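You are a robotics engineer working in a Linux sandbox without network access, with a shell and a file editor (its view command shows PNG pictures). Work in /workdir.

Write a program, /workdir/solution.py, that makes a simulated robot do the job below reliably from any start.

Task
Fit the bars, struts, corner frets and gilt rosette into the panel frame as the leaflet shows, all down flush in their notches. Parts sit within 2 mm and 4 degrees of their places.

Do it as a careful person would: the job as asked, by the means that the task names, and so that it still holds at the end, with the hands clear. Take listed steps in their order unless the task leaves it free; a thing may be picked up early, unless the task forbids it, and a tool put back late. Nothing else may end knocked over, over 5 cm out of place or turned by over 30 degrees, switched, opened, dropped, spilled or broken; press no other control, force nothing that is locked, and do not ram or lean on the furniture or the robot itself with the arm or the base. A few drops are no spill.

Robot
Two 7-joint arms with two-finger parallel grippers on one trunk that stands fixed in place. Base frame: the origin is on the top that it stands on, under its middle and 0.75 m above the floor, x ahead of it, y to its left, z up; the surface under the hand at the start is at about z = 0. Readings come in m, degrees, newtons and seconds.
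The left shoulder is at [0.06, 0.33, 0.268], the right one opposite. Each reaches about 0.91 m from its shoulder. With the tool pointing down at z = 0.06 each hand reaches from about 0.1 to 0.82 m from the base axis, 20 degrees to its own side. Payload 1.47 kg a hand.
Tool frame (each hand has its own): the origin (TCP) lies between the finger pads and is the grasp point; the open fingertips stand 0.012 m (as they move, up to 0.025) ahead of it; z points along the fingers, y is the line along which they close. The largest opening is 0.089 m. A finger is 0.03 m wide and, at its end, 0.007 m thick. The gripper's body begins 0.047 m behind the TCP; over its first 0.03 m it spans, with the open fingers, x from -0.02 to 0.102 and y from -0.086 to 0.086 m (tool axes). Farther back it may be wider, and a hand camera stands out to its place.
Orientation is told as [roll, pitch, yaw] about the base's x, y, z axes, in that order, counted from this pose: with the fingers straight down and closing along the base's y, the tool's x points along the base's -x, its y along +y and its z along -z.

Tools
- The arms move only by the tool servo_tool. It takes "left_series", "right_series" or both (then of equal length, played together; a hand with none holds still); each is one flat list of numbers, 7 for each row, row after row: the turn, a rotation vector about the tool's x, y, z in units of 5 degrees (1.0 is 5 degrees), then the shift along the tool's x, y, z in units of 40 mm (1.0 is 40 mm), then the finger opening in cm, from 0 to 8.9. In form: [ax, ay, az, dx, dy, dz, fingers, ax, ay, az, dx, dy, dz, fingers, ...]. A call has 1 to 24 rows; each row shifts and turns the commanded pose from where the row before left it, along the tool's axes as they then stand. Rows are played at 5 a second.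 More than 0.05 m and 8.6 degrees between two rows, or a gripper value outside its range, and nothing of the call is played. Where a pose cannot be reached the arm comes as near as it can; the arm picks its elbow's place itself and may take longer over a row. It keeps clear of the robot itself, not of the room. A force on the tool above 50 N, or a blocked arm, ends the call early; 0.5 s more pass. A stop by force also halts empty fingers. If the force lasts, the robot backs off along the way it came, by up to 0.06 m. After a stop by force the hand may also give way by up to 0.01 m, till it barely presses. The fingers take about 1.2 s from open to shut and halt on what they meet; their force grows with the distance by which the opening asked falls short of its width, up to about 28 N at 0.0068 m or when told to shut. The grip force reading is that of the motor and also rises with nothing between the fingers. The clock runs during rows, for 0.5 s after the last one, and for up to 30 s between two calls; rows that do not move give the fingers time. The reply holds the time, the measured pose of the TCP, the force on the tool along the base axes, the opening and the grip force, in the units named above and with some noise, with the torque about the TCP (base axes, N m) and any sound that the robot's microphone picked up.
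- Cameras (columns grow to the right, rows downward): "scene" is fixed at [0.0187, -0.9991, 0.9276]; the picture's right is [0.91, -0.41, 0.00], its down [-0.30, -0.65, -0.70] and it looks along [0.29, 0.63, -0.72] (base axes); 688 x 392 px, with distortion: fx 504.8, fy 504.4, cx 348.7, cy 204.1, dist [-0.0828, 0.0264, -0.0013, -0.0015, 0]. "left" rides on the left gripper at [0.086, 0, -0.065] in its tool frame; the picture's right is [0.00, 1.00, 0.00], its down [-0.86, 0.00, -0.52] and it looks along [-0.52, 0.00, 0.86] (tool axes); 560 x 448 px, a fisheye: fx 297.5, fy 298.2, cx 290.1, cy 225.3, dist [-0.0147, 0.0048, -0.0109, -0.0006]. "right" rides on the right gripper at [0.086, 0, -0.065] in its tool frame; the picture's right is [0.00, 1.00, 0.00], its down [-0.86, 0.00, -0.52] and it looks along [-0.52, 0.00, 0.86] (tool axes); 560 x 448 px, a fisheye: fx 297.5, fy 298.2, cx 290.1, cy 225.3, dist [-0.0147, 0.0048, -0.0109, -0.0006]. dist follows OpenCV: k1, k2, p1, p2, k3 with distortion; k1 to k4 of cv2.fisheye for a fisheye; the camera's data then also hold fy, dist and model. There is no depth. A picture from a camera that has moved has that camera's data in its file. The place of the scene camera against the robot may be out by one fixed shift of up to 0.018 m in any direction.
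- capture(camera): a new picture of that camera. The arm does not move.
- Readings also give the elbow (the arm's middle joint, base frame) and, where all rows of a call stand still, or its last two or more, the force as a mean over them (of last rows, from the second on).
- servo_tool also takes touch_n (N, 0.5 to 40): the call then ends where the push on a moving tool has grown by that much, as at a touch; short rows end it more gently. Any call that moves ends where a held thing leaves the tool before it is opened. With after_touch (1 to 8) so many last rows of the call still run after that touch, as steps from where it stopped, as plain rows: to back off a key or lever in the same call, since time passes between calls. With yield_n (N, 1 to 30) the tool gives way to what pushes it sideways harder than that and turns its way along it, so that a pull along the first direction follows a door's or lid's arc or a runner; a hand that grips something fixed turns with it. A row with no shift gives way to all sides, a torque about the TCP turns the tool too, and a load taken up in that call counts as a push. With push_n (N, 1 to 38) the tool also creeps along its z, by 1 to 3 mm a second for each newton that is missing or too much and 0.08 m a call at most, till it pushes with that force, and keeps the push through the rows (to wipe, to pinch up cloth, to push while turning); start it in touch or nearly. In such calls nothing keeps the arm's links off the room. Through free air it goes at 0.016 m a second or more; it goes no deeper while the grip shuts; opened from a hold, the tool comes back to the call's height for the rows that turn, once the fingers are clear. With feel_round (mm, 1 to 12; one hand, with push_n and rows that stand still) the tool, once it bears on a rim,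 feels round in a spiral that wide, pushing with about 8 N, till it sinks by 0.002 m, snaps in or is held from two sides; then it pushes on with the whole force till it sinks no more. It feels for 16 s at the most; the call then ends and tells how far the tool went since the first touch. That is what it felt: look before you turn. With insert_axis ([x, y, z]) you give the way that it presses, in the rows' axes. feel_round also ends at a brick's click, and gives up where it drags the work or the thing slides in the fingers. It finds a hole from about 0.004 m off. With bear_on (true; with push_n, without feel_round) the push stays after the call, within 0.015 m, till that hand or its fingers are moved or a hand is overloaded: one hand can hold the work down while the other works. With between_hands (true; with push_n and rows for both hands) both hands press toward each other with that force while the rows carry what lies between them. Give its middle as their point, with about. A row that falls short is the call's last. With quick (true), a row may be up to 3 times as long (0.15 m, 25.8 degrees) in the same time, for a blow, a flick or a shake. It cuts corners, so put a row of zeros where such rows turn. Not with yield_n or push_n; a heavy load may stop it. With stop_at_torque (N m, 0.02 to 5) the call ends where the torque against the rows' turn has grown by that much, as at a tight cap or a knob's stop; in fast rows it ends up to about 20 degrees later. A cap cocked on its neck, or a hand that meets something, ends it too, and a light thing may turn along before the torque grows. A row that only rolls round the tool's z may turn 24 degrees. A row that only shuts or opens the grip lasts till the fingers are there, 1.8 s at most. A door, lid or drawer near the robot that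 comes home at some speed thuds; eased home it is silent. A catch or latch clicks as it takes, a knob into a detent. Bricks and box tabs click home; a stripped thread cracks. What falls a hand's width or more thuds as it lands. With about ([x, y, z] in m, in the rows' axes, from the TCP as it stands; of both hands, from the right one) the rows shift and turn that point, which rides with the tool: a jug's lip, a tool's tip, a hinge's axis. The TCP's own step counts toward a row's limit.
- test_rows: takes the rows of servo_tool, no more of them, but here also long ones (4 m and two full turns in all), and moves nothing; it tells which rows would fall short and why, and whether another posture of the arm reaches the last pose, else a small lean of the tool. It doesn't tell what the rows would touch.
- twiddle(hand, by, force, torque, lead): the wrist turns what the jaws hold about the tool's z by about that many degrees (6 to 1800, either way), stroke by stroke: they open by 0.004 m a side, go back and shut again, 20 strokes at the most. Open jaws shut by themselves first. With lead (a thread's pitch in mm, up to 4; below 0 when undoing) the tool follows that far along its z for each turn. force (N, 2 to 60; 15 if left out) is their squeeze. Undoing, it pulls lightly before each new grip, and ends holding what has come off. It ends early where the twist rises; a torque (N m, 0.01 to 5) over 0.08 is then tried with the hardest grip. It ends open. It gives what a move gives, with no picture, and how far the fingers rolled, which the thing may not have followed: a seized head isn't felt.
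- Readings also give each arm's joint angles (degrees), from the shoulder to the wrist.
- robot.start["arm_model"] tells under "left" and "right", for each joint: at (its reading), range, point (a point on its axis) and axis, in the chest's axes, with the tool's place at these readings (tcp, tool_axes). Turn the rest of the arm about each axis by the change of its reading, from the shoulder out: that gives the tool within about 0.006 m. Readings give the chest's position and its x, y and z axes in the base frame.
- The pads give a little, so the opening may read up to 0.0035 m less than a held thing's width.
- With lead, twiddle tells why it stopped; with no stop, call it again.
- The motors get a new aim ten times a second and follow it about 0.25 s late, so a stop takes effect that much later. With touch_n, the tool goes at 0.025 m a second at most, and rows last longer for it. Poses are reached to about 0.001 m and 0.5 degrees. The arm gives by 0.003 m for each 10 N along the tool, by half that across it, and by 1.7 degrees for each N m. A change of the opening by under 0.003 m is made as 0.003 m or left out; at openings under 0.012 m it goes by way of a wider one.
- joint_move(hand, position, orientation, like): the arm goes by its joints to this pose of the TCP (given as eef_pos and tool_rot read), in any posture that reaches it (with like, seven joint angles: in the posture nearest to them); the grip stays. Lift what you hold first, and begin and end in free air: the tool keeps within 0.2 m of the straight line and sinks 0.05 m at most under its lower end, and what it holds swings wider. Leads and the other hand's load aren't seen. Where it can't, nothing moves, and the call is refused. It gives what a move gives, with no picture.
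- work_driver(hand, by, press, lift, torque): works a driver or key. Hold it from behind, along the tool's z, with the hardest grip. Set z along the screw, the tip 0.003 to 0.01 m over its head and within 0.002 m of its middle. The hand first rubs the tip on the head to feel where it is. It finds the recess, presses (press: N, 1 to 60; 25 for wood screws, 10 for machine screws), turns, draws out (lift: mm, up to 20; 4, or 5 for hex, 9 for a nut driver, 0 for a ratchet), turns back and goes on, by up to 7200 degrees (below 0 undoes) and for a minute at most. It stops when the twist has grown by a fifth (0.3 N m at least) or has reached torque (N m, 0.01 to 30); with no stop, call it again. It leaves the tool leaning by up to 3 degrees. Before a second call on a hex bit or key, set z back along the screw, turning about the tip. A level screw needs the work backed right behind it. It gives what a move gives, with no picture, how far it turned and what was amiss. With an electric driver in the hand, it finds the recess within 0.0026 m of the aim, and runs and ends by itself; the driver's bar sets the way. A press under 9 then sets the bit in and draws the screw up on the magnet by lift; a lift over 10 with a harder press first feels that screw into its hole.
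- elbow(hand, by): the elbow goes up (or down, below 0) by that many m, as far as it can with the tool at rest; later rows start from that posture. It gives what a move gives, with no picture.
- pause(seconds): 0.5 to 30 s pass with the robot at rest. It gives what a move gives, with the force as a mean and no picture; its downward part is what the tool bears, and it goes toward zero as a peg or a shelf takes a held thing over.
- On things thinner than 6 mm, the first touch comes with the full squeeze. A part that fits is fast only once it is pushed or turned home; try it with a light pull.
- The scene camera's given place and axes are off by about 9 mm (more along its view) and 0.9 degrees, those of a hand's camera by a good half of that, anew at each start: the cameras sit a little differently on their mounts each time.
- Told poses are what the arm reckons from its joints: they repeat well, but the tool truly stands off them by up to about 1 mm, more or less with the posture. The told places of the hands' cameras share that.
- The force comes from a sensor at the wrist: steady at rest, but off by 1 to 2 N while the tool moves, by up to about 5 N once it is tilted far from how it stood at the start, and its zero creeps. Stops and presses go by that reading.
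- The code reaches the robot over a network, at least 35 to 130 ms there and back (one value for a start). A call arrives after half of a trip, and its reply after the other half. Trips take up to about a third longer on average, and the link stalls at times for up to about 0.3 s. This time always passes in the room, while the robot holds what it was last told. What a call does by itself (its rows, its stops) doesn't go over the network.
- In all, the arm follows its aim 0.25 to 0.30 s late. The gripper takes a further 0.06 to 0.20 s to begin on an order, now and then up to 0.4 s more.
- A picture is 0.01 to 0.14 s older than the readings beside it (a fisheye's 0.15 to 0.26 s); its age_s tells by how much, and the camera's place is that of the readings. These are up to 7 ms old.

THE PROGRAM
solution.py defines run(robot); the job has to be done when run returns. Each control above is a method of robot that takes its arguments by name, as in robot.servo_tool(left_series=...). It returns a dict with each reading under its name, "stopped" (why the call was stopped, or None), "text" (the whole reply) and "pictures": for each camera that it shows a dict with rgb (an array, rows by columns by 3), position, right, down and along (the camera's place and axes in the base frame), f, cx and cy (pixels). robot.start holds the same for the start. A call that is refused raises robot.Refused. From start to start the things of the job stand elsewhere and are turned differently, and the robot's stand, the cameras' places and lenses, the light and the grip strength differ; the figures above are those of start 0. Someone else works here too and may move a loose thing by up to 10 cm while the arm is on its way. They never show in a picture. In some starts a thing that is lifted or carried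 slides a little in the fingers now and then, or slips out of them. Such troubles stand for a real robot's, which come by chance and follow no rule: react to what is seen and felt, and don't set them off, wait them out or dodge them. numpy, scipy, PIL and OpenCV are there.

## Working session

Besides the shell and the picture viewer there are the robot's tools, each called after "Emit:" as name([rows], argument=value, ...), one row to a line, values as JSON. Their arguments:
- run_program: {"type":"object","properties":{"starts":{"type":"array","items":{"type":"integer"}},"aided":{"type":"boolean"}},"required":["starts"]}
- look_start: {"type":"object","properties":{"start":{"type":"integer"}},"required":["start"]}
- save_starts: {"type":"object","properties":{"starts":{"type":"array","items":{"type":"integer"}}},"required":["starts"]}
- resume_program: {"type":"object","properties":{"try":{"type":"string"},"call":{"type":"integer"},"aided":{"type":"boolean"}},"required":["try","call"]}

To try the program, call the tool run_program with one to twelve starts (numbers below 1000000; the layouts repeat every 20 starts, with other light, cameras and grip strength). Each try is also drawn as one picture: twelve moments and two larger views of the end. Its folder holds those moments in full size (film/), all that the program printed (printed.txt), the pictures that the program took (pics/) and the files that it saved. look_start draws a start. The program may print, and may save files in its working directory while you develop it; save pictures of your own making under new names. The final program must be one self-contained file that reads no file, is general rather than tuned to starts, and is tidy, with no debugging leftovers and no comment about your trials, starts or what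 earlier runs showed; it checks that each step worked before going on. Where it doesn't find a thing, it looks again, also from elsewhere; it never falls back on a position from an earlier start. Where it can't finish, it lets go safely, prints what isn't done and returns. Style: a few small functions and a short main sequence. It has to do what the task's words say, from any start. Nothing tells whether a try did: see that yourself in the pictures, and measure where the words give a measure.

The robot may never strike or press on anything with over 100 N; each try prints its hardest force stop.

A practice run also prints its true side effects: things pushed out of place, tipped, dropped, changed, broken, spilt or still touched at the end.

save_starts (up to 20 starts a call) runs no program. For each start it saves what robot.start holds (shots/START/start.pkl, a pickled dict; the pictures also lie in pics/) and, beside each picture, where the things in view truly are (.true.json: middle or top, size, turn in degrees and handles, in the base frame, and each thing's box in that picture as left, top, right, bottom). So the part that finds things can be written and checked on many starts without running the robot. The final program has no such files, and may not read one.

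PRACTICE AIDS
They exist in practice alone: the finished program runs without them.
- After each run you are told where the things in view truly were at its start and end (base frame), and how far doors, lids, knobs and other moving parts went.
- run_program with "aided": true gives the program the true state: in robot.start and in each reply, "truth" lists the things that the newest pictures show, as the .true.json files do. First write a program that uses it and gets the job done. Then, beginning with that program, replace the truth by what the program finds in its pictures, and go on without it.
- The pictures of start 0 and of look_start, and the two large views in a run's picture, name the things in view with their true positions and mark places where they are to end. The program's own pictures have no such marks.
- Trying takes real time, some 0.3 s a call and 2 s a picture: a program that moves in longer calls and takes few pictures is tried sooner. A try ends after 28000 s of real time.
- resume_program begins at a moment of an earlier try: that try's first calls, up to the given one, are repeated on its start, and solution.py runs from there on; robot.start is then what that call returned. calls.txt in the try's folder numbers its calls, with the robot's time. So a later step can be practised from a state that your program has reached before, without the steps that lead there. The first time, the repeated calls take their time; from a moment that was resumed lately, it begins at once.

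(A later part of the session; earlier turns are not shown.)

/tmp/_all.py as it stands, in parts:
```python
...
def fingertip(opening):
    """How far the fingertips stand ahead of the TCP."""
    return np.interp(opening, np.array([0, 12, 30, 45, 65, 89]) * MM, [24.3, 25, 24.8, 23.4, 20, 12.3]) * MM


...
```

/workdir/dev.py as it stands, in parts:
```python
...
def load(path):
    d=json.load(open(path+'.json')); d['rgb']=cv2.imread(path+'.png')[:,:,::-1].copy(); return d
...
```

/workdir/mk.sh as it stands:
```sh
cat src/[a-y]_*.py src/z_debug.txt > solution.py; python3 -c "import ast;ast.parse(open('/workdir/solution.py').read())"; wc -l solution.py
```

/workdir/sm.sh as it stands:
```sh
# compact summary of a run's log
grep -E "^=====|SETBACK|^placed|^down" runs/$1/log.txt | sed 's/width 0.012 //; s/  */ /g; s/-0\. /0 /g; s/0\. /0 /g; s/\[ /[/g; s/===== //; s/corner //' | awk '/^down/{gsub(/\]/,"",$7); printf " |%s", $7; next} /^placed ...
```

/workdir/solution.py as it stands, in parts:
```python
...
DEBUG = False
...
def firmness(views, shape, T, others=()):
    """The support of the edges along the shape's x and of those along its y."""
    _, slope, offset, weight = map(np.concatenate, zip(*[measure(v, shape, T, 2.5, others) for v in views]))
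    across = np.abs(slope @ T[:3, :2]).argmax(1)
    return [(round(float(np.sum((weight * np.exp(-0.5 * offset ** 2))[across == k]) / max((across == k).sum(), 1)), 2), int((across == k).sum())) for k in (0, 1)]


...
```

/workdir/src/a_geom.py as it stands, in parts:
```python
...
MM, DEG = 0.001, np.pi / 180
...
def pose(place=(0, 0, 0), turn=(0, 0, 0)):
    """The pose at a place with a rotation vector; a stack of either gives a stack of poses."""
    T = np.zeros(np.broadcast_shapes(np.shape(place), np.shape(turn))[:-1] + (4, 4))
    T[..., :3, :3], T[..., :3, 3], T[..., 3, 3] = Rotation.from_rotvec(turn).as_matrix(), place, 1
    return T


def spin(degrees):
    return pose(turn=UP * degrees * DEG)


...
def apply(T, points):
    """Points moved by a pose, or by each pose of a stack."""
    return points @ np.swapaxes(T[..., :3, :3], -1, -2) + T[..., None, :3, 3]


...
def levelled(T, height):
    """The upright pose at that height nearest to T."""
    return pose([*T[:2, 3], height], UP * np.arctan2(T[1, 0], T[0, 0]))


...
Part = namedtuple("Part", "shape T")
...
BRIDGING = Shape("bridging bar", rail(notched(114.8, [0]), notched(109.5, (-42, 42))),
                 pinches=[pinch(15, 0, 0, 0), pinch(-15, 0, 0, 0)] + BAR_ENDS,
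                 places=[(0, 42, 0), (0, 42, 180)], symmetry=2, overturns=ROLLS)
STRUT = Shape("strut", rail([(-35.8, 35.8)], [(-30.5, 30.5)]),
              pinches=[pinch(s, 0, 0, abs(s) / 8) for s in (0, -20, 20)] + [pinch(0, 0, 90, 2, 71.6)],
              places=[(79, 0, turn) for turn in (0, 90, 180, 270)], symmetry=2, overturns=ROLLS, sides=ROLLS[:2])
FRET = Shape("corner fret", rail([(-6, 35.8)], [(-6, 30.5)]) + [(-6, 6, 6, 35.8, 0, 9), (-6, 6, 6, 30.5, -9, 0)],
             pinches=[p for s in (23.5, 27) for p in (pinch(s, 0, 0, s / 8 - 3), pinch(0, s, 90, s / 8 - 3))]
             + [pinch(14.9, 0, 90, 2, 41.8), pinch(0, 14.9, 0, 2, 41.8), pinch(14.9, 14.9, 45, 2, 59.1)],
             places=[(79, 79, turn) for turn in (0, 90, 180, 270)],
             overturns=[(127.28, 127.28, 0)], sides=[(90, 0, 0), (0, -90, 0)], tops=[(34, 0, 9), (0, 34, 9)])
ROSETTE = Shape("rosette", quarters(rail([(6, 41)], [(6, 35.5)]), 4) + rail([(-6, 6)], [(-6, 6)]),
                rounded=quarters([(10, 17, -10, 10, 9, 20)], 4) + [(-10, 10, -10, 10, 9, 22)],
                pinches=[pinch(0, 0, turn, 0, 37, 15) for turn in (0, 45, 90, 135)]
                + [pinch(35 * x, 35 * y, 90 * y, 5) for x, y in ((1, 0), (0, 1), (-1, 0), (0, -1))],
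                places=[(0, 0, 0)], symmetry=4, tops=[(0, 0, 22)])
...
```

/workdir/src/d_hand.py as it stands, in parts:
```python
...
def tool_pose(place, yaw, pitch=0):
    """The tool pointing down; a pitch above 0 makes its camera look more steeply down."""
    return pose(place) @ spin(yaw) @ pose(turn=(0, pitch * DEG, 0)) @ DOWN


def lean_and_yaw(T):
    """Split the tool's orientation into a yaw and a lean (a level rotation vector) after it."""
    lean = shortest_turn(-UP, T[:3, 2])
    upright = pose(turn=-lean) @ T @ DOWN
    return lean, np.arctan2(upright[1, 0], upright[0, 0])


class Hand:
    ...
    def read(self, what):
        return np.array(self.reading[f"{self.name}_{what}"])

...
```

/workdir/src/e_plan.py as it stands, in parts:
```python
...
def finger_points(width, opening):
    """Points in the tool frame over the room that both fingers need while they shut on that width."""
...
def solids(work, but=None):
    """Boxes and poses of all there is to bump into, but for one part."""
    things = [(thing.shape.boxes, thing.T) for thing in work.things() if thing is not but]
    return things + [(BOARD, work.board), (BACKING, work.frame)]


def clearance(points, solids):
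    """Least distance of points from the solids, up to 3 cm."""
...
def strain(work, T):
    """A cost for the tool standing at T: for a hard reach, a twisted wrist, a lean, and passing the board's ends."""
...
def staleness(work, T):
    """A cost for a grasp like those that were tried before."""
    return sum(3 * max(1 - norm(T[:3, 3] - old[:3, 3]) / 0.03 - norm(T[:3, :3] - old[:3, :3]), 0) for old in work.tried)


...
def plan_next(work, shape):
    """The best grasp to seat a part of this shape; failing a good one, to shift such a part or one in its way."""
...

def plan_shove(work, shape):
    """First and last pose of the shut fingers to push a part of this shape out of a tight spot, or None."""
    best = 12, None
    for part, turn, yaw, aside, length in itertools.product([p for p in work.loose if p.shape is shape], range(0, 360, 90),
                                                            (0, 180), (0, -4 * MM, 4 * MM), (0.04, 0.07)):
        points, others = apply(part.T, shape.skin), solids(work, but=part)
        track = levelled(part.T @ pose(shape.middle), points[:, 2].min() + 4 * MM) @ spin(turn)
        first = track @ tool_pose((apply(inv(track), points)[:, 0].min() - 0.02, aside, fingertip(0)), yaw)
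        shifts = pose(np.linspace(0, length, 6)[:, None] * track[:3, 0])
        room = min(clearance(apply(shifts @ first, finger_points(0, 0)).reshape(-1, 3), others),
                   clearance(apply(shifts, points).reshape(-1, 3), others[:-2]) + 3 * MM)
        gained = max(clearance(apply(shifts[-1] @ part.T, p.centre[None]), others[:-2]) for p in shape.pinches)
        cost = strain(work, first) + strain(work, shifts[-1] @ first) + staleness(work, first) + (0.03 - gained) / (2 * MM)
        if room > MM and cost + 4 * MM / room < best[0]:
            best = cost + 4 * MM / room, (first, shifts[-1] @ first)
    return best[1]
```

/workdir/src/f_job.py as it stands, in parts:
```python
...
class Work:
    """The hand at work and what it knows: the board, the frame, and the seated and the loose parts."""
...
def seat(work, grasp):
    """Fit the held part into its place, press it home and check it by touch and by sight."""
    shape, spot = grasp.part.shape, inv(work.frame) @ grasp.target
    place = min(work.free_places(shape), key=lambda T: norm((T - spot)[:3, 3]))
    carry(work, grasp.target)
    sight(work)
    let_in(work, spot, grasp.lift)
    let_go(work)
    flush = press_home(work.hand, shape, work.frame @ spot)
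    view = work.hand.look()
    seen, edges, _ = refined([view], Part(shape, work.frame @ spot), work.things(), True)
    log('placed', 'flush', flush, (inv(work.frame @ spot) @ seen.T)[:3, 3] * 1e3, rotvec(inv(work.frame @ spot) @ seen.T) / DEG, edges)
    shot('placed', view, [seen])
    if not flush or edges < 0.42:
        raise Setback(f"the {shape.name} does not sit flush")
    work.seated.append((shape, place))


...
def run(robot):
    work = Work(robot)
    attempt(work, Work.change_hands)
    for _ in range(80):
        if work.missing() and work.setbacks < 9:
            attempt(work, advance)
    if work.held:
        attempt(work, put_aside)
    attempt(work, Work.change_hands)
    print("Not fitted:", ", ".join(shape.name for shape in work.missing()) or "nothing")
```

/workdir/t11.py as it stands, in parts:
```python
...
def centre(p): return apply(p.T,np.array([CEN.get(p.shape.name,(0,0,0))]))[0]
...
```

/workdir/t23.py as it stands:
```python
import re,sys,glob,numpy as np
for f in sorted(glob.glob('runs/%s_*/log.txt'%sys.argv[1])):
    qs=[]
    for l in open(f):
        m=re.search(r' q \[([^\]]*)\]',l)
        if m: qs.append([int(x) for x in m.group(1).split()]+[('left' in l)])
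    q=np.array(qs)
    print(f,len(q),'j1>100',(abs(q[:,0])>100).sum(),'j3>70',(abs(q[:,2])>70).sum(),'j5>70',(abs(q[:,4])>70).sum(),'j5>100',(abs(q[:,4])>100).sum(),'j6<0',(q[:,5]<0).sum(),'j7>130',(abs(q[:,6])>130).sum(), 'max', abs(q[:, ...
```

```bash
cd /workdir && cat > t24.py <<'EOF'
from lib import *
class R: pass
r=R(); r.start=pickle.load(open('shots/9/start.pkl','rb'))
for hand in ('left','right'):
  for shape,xy,yaw in ((BRIDGING,(0.3892,0.1154),0),(BRIDGING,(0.3892,0.112),1),(STRUT,(0.39,0.112),0),(STRUT,(0.25,-0.02),90),(FRET,(0.39,0.112),0),(FRET,(0.39,0.13),225),(ROSETTE,(0.39,0.146),0),(BRIDGING,(0.25,-0.02),90),(BRIDGING,(0.527,-0.02),90)):
    w=Work(r)
    if hand=='left': w.hand,w.other=w.other,w.hand
    w.frame=w.board=pose((0.3877,-0.0257,0.025))
    part=Part(shape,pose((*xy,0.021))@spin(yaw)); w.loose=[part]
    t=time.time(); g,ts=plan_next(w,shape); t1=time.time(); p=plan_shove(w,shape)
    print(hand,shape.name,xy,yaw,'grasp',round(g.cost,1),round(t1-t,1),'shove',p and (p[0][:3,3]*1e3,p[1][:3,3]*1e3,round(lean_and_yaw(p[0])[1]/DEG)),round(time.time()-t1,1))
    if p and g.part is None:
        w.loose=[Part(shape,pose((p[1]-p[0])[:3,3]*(1-0.005/norm((p[1]-p[0])[:3,3])))@part.T)]
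        print('    then',plan_next(w,shape)[0].cost)
EOF
head -20 lib.py; OMP_NUM_THREADS=1 python3 t24.py
```

```text
import pickle, json, sys, time, glob
_src=''.join(open(f'/workdir/src/{n}').read() for n in sorted(__import__('os').listdir('/workdir/src')) if n[1]=='_' and n.endswith('.py'))
open('/tmp/_all.py','w').write(_src)
exec(compile(_src,'/tmp/_all.py','exec'))
np.set_printoptions(precision=2, suppress=True, linewidth=170)
def draw(view,items,scale=1,g=0.6):
    im=cv2.resize(np.clip(view.image,0,255).astype(np.uint8)[:,:,::-1],None,fx=scale,fy=scale,interpolation=cv2.INTER_CUBIC)
    for it in items:
        shape,T=it[:2]
        pts,sl,off,w=measure(view,shape,T,2.5)
        col={'frame':(255,255,0),'notched bar':(0,255,255),'bridging bar':(255,0,255)}.get(shape.name,(0,255,255))
        for p in (view.pixel(pts)+.5)*scale-.5: cv2.circle(im,(int(round(p[0])),int(round(p[1]))),0 if scale<2 else 1,col,-1)
    return im
def mosaic(ims,cols,out='/workdir/v/t.png'):
    ims=list(ims)
    while len(ims)%cols: ims.append(ims[0]*0)
    cv2.imwrite(out,np.vstack([np.hstack(ims[k:k+cols]) for k in range(0,len(ims),cols)]))
def log(*a): pass
def shot(*a): pass
SH={s.name:s for s in ORDER+[FRAME]}
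left bridging bar (0.3892, 0.1154) 0 grasp 80 12.1 shove (array([254.4, 119.4,  40.3]), array([324.4, 119.4,  40.3]), 180) 0.3
    then 15.945250879042472
left bridging bar (0.3892, 0.112) 1 grasp 80 11.6 shove (array([523.91, 118.35,  40.3 ]), array([453.92, 117.13,  40.3 ]), -179) 0.3
    then 9.187178350750079
left strut (0.39, 0.112) 0 grasp 9.9 5.8 shove None 0.2
left strut (0.25, -0.02) 90 grasp 9.9 5.4 shove None 0.2
left corner fret (0.39, 0.112) 0 grasp 6.6 2.1 shove (array([364.  , 121.08,  40.3 ]), array([404.  , 121.08,  40.3 ]), 180) 0.2
left corner fret (0.39, 0.13) 225 grasp 11.7 7.5 shove None 0.2
left rosette (0.39, 0.146) 0 grasp 2.3 2.0 shove (array([329. , 146. ,  40.3]), array([369. , 146. ,  40.3]), 180) 0.2
left bridging bar (0.25, -0.02) 90 grasp 80 12.1 shove (array([ 246. , -154.8,   40.3]), array([246. , -84.8,  40.3]), 90) 0.3
    then 10.716475823580188
left bridging bar (0.527, -0.02) 90 grasp 80 11.0 shove (array([531. , 114.8,  40.3]), array([531. ,  44.8,  40.3]), -90) 0.3
    then 21.42062263978194
right bridging bar (0.3892, 0.1154) 0 grasp 80 11.5 shove (array([254.4, 119.4,  40.3]), array([324.4, 119.4,  40.3]), 0) 0.3
    then 15.573070718082025
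right bridging bar (0.3892, 0.112) 1 grasp 80 11.4 shove (array([523.91, 118.35,  40.3 ]), array([453.92, 117.13,  40.3 ]), 1) 0.3
    then 9.179375224110704
right strut (0.39, 0.112) 0 grasp 9.9 5.6 shove None 0.2
right strut (0.25, -0.02) 90 grasp 10.0 5.6 shove None 0.2
right corner fret (0.39, 0.112) 0 grasp 7.1 1.9 shove (array([364.  , 121.08,  40.3 ]), array([404.  , 121.08,  40.3 ]), 180) 0.2
right corner fret (0.39, 0.13) 225 grasp 11.6 7.5 shove None 0.2
right rosette (0.39, 0.146) 0 grasp 2.2 2.0 shove (array([329. , 146. ,  40.3]), array([369. , 146. ,  40.3]), 0) 0.2
right bridging bar (0.25, -0.02) 90 grasp 80 12.4 shove (array([ 246. , -154.8,   40.3]), array([246. , -84.8,  40.3]), -90) 0.3
    then 9.414442488222017
right bridging bar (0.527, -0.02) 90 grasp 80 12.1 shove (array([ 531. , -154.8,   40.3]), array([531. , -84.8,  40.3]), 90) 0.3
    then 15.232029262099768
```

```bash
cd /workdir && python3 - <<'EOF'
s=open('src/e_plan.py').read()
i=s.index('def plan_shove')
s=s[:i]+'''def plan_shove(work, shape):
    """First and last pose of the shut fingers to push a part of this shape out of a tight spot, or None."""
    best, parts = (15, None), [part for part in work.loose if part.shape is shape]
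    for part, turn, aside, length in itertools.product(parts, range(0, 360, 90), (0, -4 * MM, 4 * MM), (0.04, 0.07)):
        points, others = apply(part.T, shape.skin), solids(work, but=part)
        track = levelled(part.T @ pose(shape.middle), points[:, 2].min() + 4 * MM) @ spin(turn)
        shifts = pose(np.linspace(0, length, 6)[:, None] * track[:3, 0])
        behind, swept = apply(inv(track), points)[:, 0].min() - 0.02, apply(shifts, points).reshape(-1, 3)
        if clearance(swept, others[:-2]) < -2 * MM or swept[:, 0].max() > work.board[0, 3] + 0.17:
            continue
        freed = max(clearance(apply(shifts[-1] @ part.T, p.centre[None]), others[:-2]) for p in shape.pinches)
        for yaw in (0, 180):
            path = shifts @ track @ tool_pose((behind, aside, fingertip(0)), yaw)
            room = max(clearance(apply(path, finger_points(0, 0)).reshape(-1, 3), others), 1e-6)
            cost = strain(work, path[0]) + strain(work, path[-1]) + staleness(work, path[0]) + (0.03 - freed) / (2 * MM) + 8 * MM / room
            best = (cost, (path[0], path[-1])) if cost < best[0] else best
    return best[1]
'''
open('src/e_plan.py','w').write(s)
EOF
sed -i 's/for hand in (.left.,.right.):/for hand in ("left",):/; s/t=time.time(); g,ts=plan_next(w,shape);/t=time.time(); g=Grasp(80,*[None]*6);/' t24.py; OMP_NUM_THREADS=1 python3 t24.py; sh mk.sh
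```

```text
left bridging bar (0.3892, 0.1154) 0 grasp 80 0.0 shove (array([524. , 119.4,  40.3]), array([454. , 119.4,  40.3]), 180) 0.2
    then 9.298799016803025
left bridging bar (0.3892, 0.112) 1 grasp 80 0.0 shove (array([523.91, 118.35,  40.3 ]), array([453.92, 117.13,  40.3 ]), -179) 0.2
    then 9.187178350750079
left strut (0.39, 0.112) 0 grasp 80 0.0 shove None 0.1
left strut (0.25, -0.02) 90 grasp 80 0.0 shove None 0.1
left corner fret (0.39, 0.112) 0 grasp 80 0.0 shove (array([364.  , 121.08,  40.3 ]), array([404.  , 121.08,  40.3 ]), 180) 0.1
    then 6.593057954197409
left corner fret (0.39, 0.13) 225 grasp 80 0.0 shove None 0.1
left rosette (0.39, 0.146) 0 grasp 80 0.0 shove (array([329. , 146. ,  40.3]), array([369. , 146. ,  40.3]), 180) 0.1
    then 2.280424239662931
left bridging bar (0.25, -0.02) 90 grasp 80 0.0 shove (array([ 246. , -154.8,   40.3]), array([246. , -84.8,  40.3]), 90) 0.2
    then 10.716475823580188
left bridging bar (0.527, -0.02) 90 grasp 80 0.0 shove (array([531. , 114.8,  40.3]), array([531. ,  44.8,  40.3]), -90) 0.1
    then 21.42062263978194
1149 solution.py
```

Emit:
resume_program(try="016_start89", call=178)

```text
start 89: the program ran to its end; ended at 1315 s after 556 calls; force stops 0; side effects: none; picture: runs/022_start89/film.png
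truly, at the start (base frame, m): notched bar middle [0.398, 0.159, 0.021], turned 0.0 degrees; notched bar middle [0.398, 0.259, 0.021], turned 1.0 degrees; bridging bar middle [0.388, 0.209, 0.021], turned -1.0 degrees; bridging bar middle [0.408, 0.309, 0.021], turned 0.0 degrees; short strut middle [0.493, -0.206, 0.021], turned 2.0 degrees; short strut middle [0.493, -0.256, 0.021], turned -2.0 degrees; short strut middle [0.426, -0.336, 0.021], turned -140.0 degrees; short strut middle [0.489, -0.387, 0.021], turned -89.0 degrees; corner fret middle [0.382, -0.18, 0.021], turned -87.0 degrees; corner fret middle [0.396, -0.262, 0.021], turned -147.0 degrees; corner fret middle [0.428, -0.417, 0.021], turned 172.0 degrees; corner fret middle [0.318, -0.216, 0.021], turned 90.0 degrees; gilt rosette middle [0.225, -0.329, 0.028], turned 73.0 degrees; lattice panel leaflet middle [0.667, -0.074, 0.133], turned -89.0 degrees; sip flap middle [0.808, 0.199, 0.162], turned to 0.0 degrees (shut 0.0, open 184.0); cup lid middle [0.848, 0.048, 0.153], turned 1.0 degrees
truly, at the end (base frame, m): notched bar middle [0.428, -0.024, 0.025], turned 90.0 degrees; notched bar middle [0.343, -0.025, 0.025], turned -90.0 degrees; bridging bar middle [0.386, -0.067, 0.025], turned 0.0 degrees; bridging bar middle [0.385, 0.017, 0.025], turned 1.0 degrees; short strut middle [0.465, -0.024, 0.025], turned 0.0 degrees; short strut middle [0.307, -0.026, 0.025], turned 0.0 degrees; short strut middle [0.385, 0.054, 0.025], turned -90.0 degrees; short strut middle [0.386, -0.104, 0.025], turned -90.0 degrees; corner fret middle [0.481, -0.118, 0.025], turned -90.0 degrees; corner fret middle [0.292, -0.12, 0.025], turned -179.0 degrees; corner fret middle [0.479, 0.07, 0.025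], turned 1.0 degrees; corner fret middle [0.291, 0.068, 0.025], turned 91.0 degrees; gilt rosette middle [0.385, -0.024, 0.032], turned 90.0 degrees; paper cup middle [0.29, -0.57, 0.075], turned -105.0 degrees; sip flap middle [0.388, -0.588, 0.018], turned to 0.0 degrees (shut 0.0, open 184.0); cup lid middle [0.415, -0.595, 0.009], turned -105.0 degrees
truly, parts that move: sip flap turns from 0 (shut) to 184 (open) degrees: 0 at the start, 0 to 0 on the way, 0 at the end
Looking again: the left hand finds no strut to take.
Looking again: the corner fret has slid in the fingers.
Looking again: the corner fret has slid in the fingers.
Looking again: the rosette has slid in the fingers.
Not fitted: nothing
```

```bash
cd /workdir && sh sm.sh 022_start89; echo; grep -n "UNTANG" runs/022_start89/log.txt; python3 t23.py 022; grep -A8 SHOVE runs/022_start89/log.txt | cut -c1-170; grep -B3 "SETBACK.*slid" runs/022_start89/log.txt | grep -E "^held|shot"
```

```text
SHOVE bridging bar [524.29 119.64 40.3 ] [454.29 119.32 40.3 ]
bridging bar seat cost 9.226 open 0.024 lift 0.0 tips [-92. 0 -5.] [0 0 -1.] at [322.87 114.17 21. ] [0 0 1.] t 517.8 |0.59 => True
SETBACK the left hand finds no strut to take 334.1
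strut seat cost 0.117 open 0.024 lift 0.0 tips [0 0 -5.] [0 0 -1.] at [425.87 -335.22 21. ] [0 0 1.] t 628.3 |7.75 |-0.05 => True
strut seat cost 0.351 open 0.024 lift 0.0 tips [0 0 -5.] [0 0 -1.] at [488.77 -385.82 21. ] [0 0 1.] t 680.5 |7.72 |-0.09 => True
strut seat cost 0.742 open 0.024 lift 0.0 tips [0 0 -5.] [0 0 -1.] at [492.72 -205.17 21. ] [0 0 1.] t 715.4 |7.28 |7.09 |0.19 => True
strut seat cost 0.849 open 0.024 lift 0.0 tips [0 0 -5.] [0 0 -1.] at [492.72 -255.15 21. ] [0 0 1.] t 754.4 |0.07 => True
fret seat cost 5.994 open 0.024 lift 0.005 tips [23.5 0 4.5] [0 0 -1.] at [366.06 -165. 21. ] [0 0 1.] t 782.9
SETBACK the fret has slid in the fingers 803.5
fret seat cost 6.181 open 0.024 lift 0.005 tips [0 23.5 4.5] [0 0 -1.] at [333.03 -230.08 21. ] [0 0 1.] t 869.6 |18.98 |9.94 |9.4 |5.59 => True
fret seat cost 6.278 open 0.024 lift 0.005 tips [23.5 0 4.5] [0 0 -1.] at [379.72 -328.46 21. ] [0 0 1.] t 943.3 |7.52 |4.18 => True
fret seat cost 6.299 open 0.024 lift 0.005 tips [0 23.5 4.5] [0 0 -1.] at [400.8 -240.28 21. ] [0 0 1.] t 988.0 |7.96 |4.4 => True
fret seat cost 9.989 open 0.024 lift 0.004 tips [0 27. 4.5] [0 0.21 -0.98] at [445.08 -403.29 21. ] [0 0 1.] t 1028.2
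SETBACK the fret has slid in the fingers 1044.9
fret seat cost 6.634 open 0.024 lift 0.005 tips [23.5 0 4.5] [0 0 -1.] at [377.74 -250.13 21. ] [0 0 1.] t 1106.9 |8.6 |8. |5.07 => True
rosette seat cost 7.963 width 0.037 open 0.049 lift 0.0 tips [0 -0.42 13.04] [0 -0.21 -0.98] at [225.12 -328.61 21. ] [0 0 1.] t 1164.1
SETBACK the rosette has slid in the fingers 1179.8
rosette seat cost 2.295 width 0.037 open 0.049 lift 0.0 tips [0 0 11.] [0 0 -1.] at [389.81 -244.49 21. ] [0 0 1.] t 1240.1 |7.89 |0.29 => True

runs/022_start89/log.txt 425 j1>100 0 j3>70 0 j5>70 0 j5>100 0 j6<0 0 j7>130 23 max [ 53  47  66 177  32  85 145]
===== SHOVE bridging bar [524.29 119.64  40.3 ] [454.29 119.32  40.3 ]
   play 19 {} [524.  119.5 100.5] err [-0.29 -0.14  0.2 ] [-0.1  -0.    0.03] F [0.5 0.3 0. ] [-0.04  0.07  0.  ] 0.0 455.7 q [ -1  18  27 117 -11  46  33] ez 0.53  ["lef
   elbow [-0.44 -0.22  0.37] q [ -1  18  27 117 -11  45  33] ez 0.53 None
   play 16 {'touch_n': 4} [523.8 119.3  40. ] err [-0.49 -0.34 -0.3 ] [-0.1  -0.1   0.13] F [ 0.8  0.1 -0.2] [-0.02  0.12  0.  ] 0.0 460.5 q [  1  26  23 119 -16  38  36]
   play 18 {'touch_n': 3} [453.4 118.5  40. ] err [-0.89 -0.82 -0.3 ] [-0.1  -0.1   0.13] F [ 0.7 -0.1 -0.1] [0.   0.09 0.01] 0.0 464.7 q [  1  16  26 133 -13  32  38] ez
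   play 7 {} [454.1 118.8 144. ] err [-0.04 -0.38 -0.3 ] [-0.08 -0.08  0.11] F [ 0.5 -0.1 -0.4] [0.02 0.07 0.  ] 0.0 466.8 q [ -1   2  29 129  -1  48  29] ez 0.559  ["lef
   play 12 {} [399.4   0.3 279.2] err [-0.6  0.3 -0.8] [0.05 0.07 0.15] F [ 1.6 -0.3 -0.6] [0.06 0.19 0.12] 0.0888 469.8 q [ 16   8  42 102 -30  85 121] ez 0.553  ["left 
   elbow [-0.4   0.25 -0.67] q [ 16   8  42 102 -30  85 121] ez 0.553 None
   play 24 {} [393.8   7.7 192. ] err [-0.6  -0.29 -0.3 ] [-0.26 -0.   -0.15] F [0.3 0.3 0.1] [-0.02  0.03 -0.01] 0.0888 476.3 q [ 11  -4  27 130  22  46 -64] ez 0.564  [
held [ 0.21 -0.1   0.03] [ 0.01  0.13 -0.  ] 0.359 62 frame [-0.25  0.27  0.02] [0.   0.   0.01] 0.625
   shot 65 held
held [1.26 0.22 0.02] [-0.03 -0.15  0.04] 0.334 63 frame [ 0.04 -0.35  0.59] [0.01 0.   0.03] 0.599
   shot 91 held
held [0.66 0.5  0.01] [-0.02 -0.26  0.16] 0.184 98 frame [-0.48  0.34  0.03] [ 0.01 -0.03 -0.14] 0.675
   shot 109 held
```

```bash
cd /workdir && cat t22.py; grep -E "^held" runs/022_start89/log.txt | awk '{print}' | cut -c1-70 | head -40; python3 t22.py 4 02289:65 02289:91 02289:109 02289:92 2>&1 | tail -3
```

```text
from lib import *
ims=[]
for a in sys.argv[2:]:
    run,n=a.split(':')
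    v,items=load_shot(glob.glob(f'runs/{run[:3]}_start{run[3:]}/s{int(n):03d}_*.pkl')[0])
    c=v.pixel(apply(items[0].T,items[0].shape.middle[None]))[0].astype(int)
    im=draw(v,items[:1],2.5)
    x,y=max(c[0]-100,0),max(c[1]-80,0)
    im=im[int(y*2.5):int(y*2.5)+400,int(x*2.5):int(x*2.5)+500].copy()
    cv2.putText(im,a,(4,14),0,0.5,(0,0,255),1); ims.append(im)
mosaic(ims,int(sys.argv[1]))
held [-0.06 -0.09  0.  ] [-0.01 -0.07 -0.02] 0.673 31 frame [ 0.22  0.
held [-0.13  0.17 -0.01] [0.01 0.09 0.08] 0.657 27 frame [ 0.19  0.22 
held [-0.11 -0.15  0.  ] [ 0.01 -0.29 -0.05] 0.648 28 frame [-0.04  0.
held [ 0.1  -0.03  0.04] [-0.    0.14 -0.01] 0.602 29 frame [ 0.38 -0.
held [-0.79 -0.5  -0.03] [-0.02 -0.03 -0.1 ] 0.513 32 frame [ 0.03 -0.
held [-0.03 -0.03  0.02] [ 0.01  0.07 -0.02] 0.519 30 frame [ 0.06  0.
held [-0.22 -0.79  0.  ] [-0.04 -0.31 -0.11] 0.707 30 frame [-0.3  -0.
held [-0.34 -0.29  0.01] [-0.02 -0.3   0.04] 0.719 31 frame [0.18 0.06
held [-0.47  0.23 -0.  ] [ 0.01 -0.3   0.1 ] 0.75 27 frame [-0.46  0.2
held [-0.11  0.17  0.02] [ 0.01 -0.21  0.05] 0.744 26 frame [-0.03 -0.
held [-0.27 -0.24  0.03] [ 0.01  0.35 -0.  ] 0.394 62 frame [ 0.59 -0.
held [ 0.21 -0.1   0.03] [ 0.01  0.13 -0.  ] 0.359 62 frame [-0.25  0.
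held [ 1.26 -0.14 -0.  ] [-0.02 -1.07  0.05] 0.428 64 frame [ 0.15 -0.
held [ 0.43 -0.21  0.  ] [ 0.05 -0.28 -0.04] 0.477 65 frame [-0.06  0.
held [-0.06  0.13 -0.01] [ 0.03  0.48 -0.1 ] 0.671 62 frame [-2.24 -0.
held [0.03 0.33 0.03] [ 0.04  0.08 -0.05] 0.678 62 frame [-0.21  0.21 
held [-0.96  0.11  0.02] [-0.01 -0.21  0.03] 0.599 63 frame [ 0.04  0.
held [ 0.33  0.24 -0.  ] [ 0.01 -0.36  0.05] 0.625 63 frame [-0.05  0.
held [1.26 0.22 0.02] [-0.03 -0.15  0.04] 0.334 63 frame [ 0.04 -0.35 
held [-0.41  0.   -0.01] [ 0.02 -0.31 -0.02] 0.754 33 frame [ 0.66 -0.
held [-0.1  -0.11 -0.  ] [ 0.01 -0.13 -0.  ] 0.601 32 frame [-0.22  0.
held [0.66 0.5  0.01] [-0.02 -0.26  0.16] 0.184 98 frame [-0.48  0.34 
held [-0.23  0.4  -0.03] [-0.03 -0.28  0.06] 0.547 95 frame [ 0.24 -0.
held [ 0.1  -0.07 -0.06] [ 0.   -0.16 -0.07] 0.56 95 frame [-0.42  0.3
```

View /workdir/v/t.png

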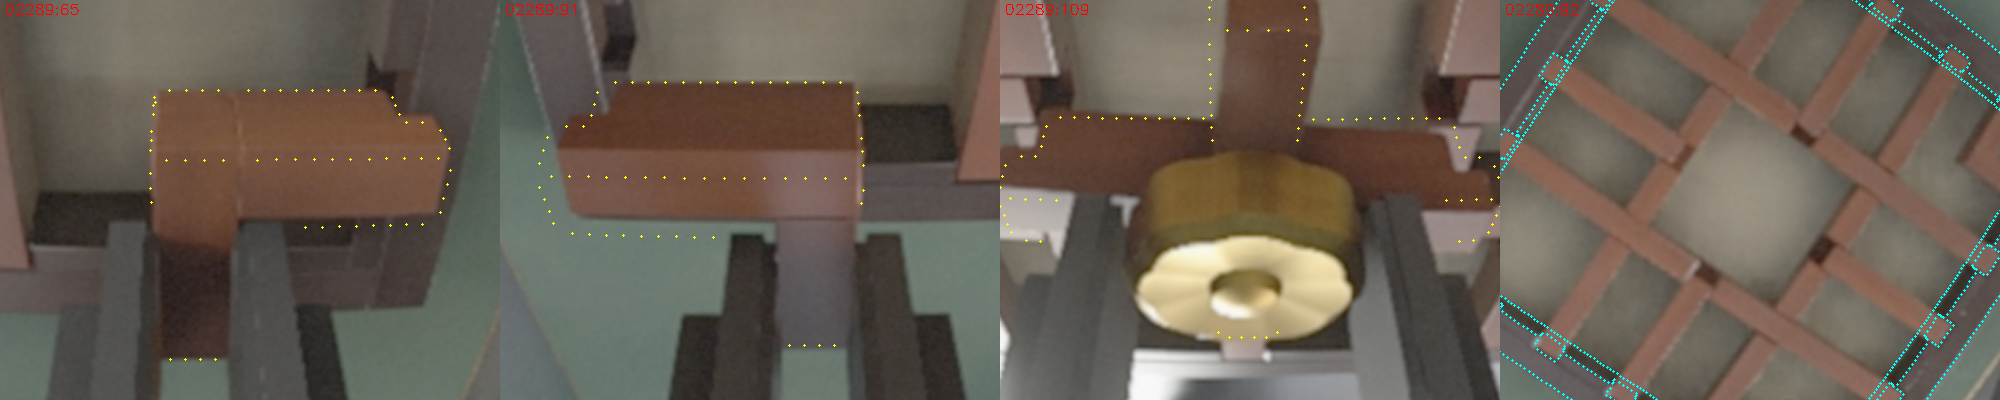

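```bash
cd /workdir && python3 - <<'EOF'
def sub(f,a,b):
    s=open(f).read(); assert s.count(a)==1,(f,a,s.count(a)); open(f,'w').write(s.replace(a,b))
sub('src/f_job.py','''    work.seated.append((shape, place))
''','''    work.seated, work.setbacks = work.seated + [(shape, place)], 0
''')
sub('src/f_job.py','work.setbacks < 9','work.setbacks < 8')
EOF
cat > final.py <<'EOF'
# builds the program without its debugging lines
import re,glob,ast,sys
s=''.join(open(f).read() for f in sorted(glob.glob('/workdir/src/[a-y]_*.py')))
s=re.sub(r'def firmness.*?\n\n\n','',s,flags=re.S)
keep=[l for l in s.split('\n') if not re.search(r'\b(log|shot)\(\'|DEBUG|^    new = inv',l)]
s='\n'.join(keep); ast.parse(s)
open(sys.argv[1] if len(sys.argv)>1 else '/workdir/solution.py','w').write(s); print(len(keep),'lines')
EOF
python3 final.py /tmp/fin.py; python3 -m pyflakes /tmp/fin.py 2>&1 | head; grep -n "log(\|shot(" /tmp/fin.py; sh mk.sh; cp solution.py good_023.py
```

```text
1103 lines
python3.13: No module named pyflakes
385:    shade = 2 * np.log(view.flat(view.image.mean(2), corner, size, step) + 1)
416:    red, green, blue = 2 * np.log(cv2.GaussianBlur(view.image, (0, 0), 0.8) / paper).transpose(2, 0, 1)
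1149 solution.py
```

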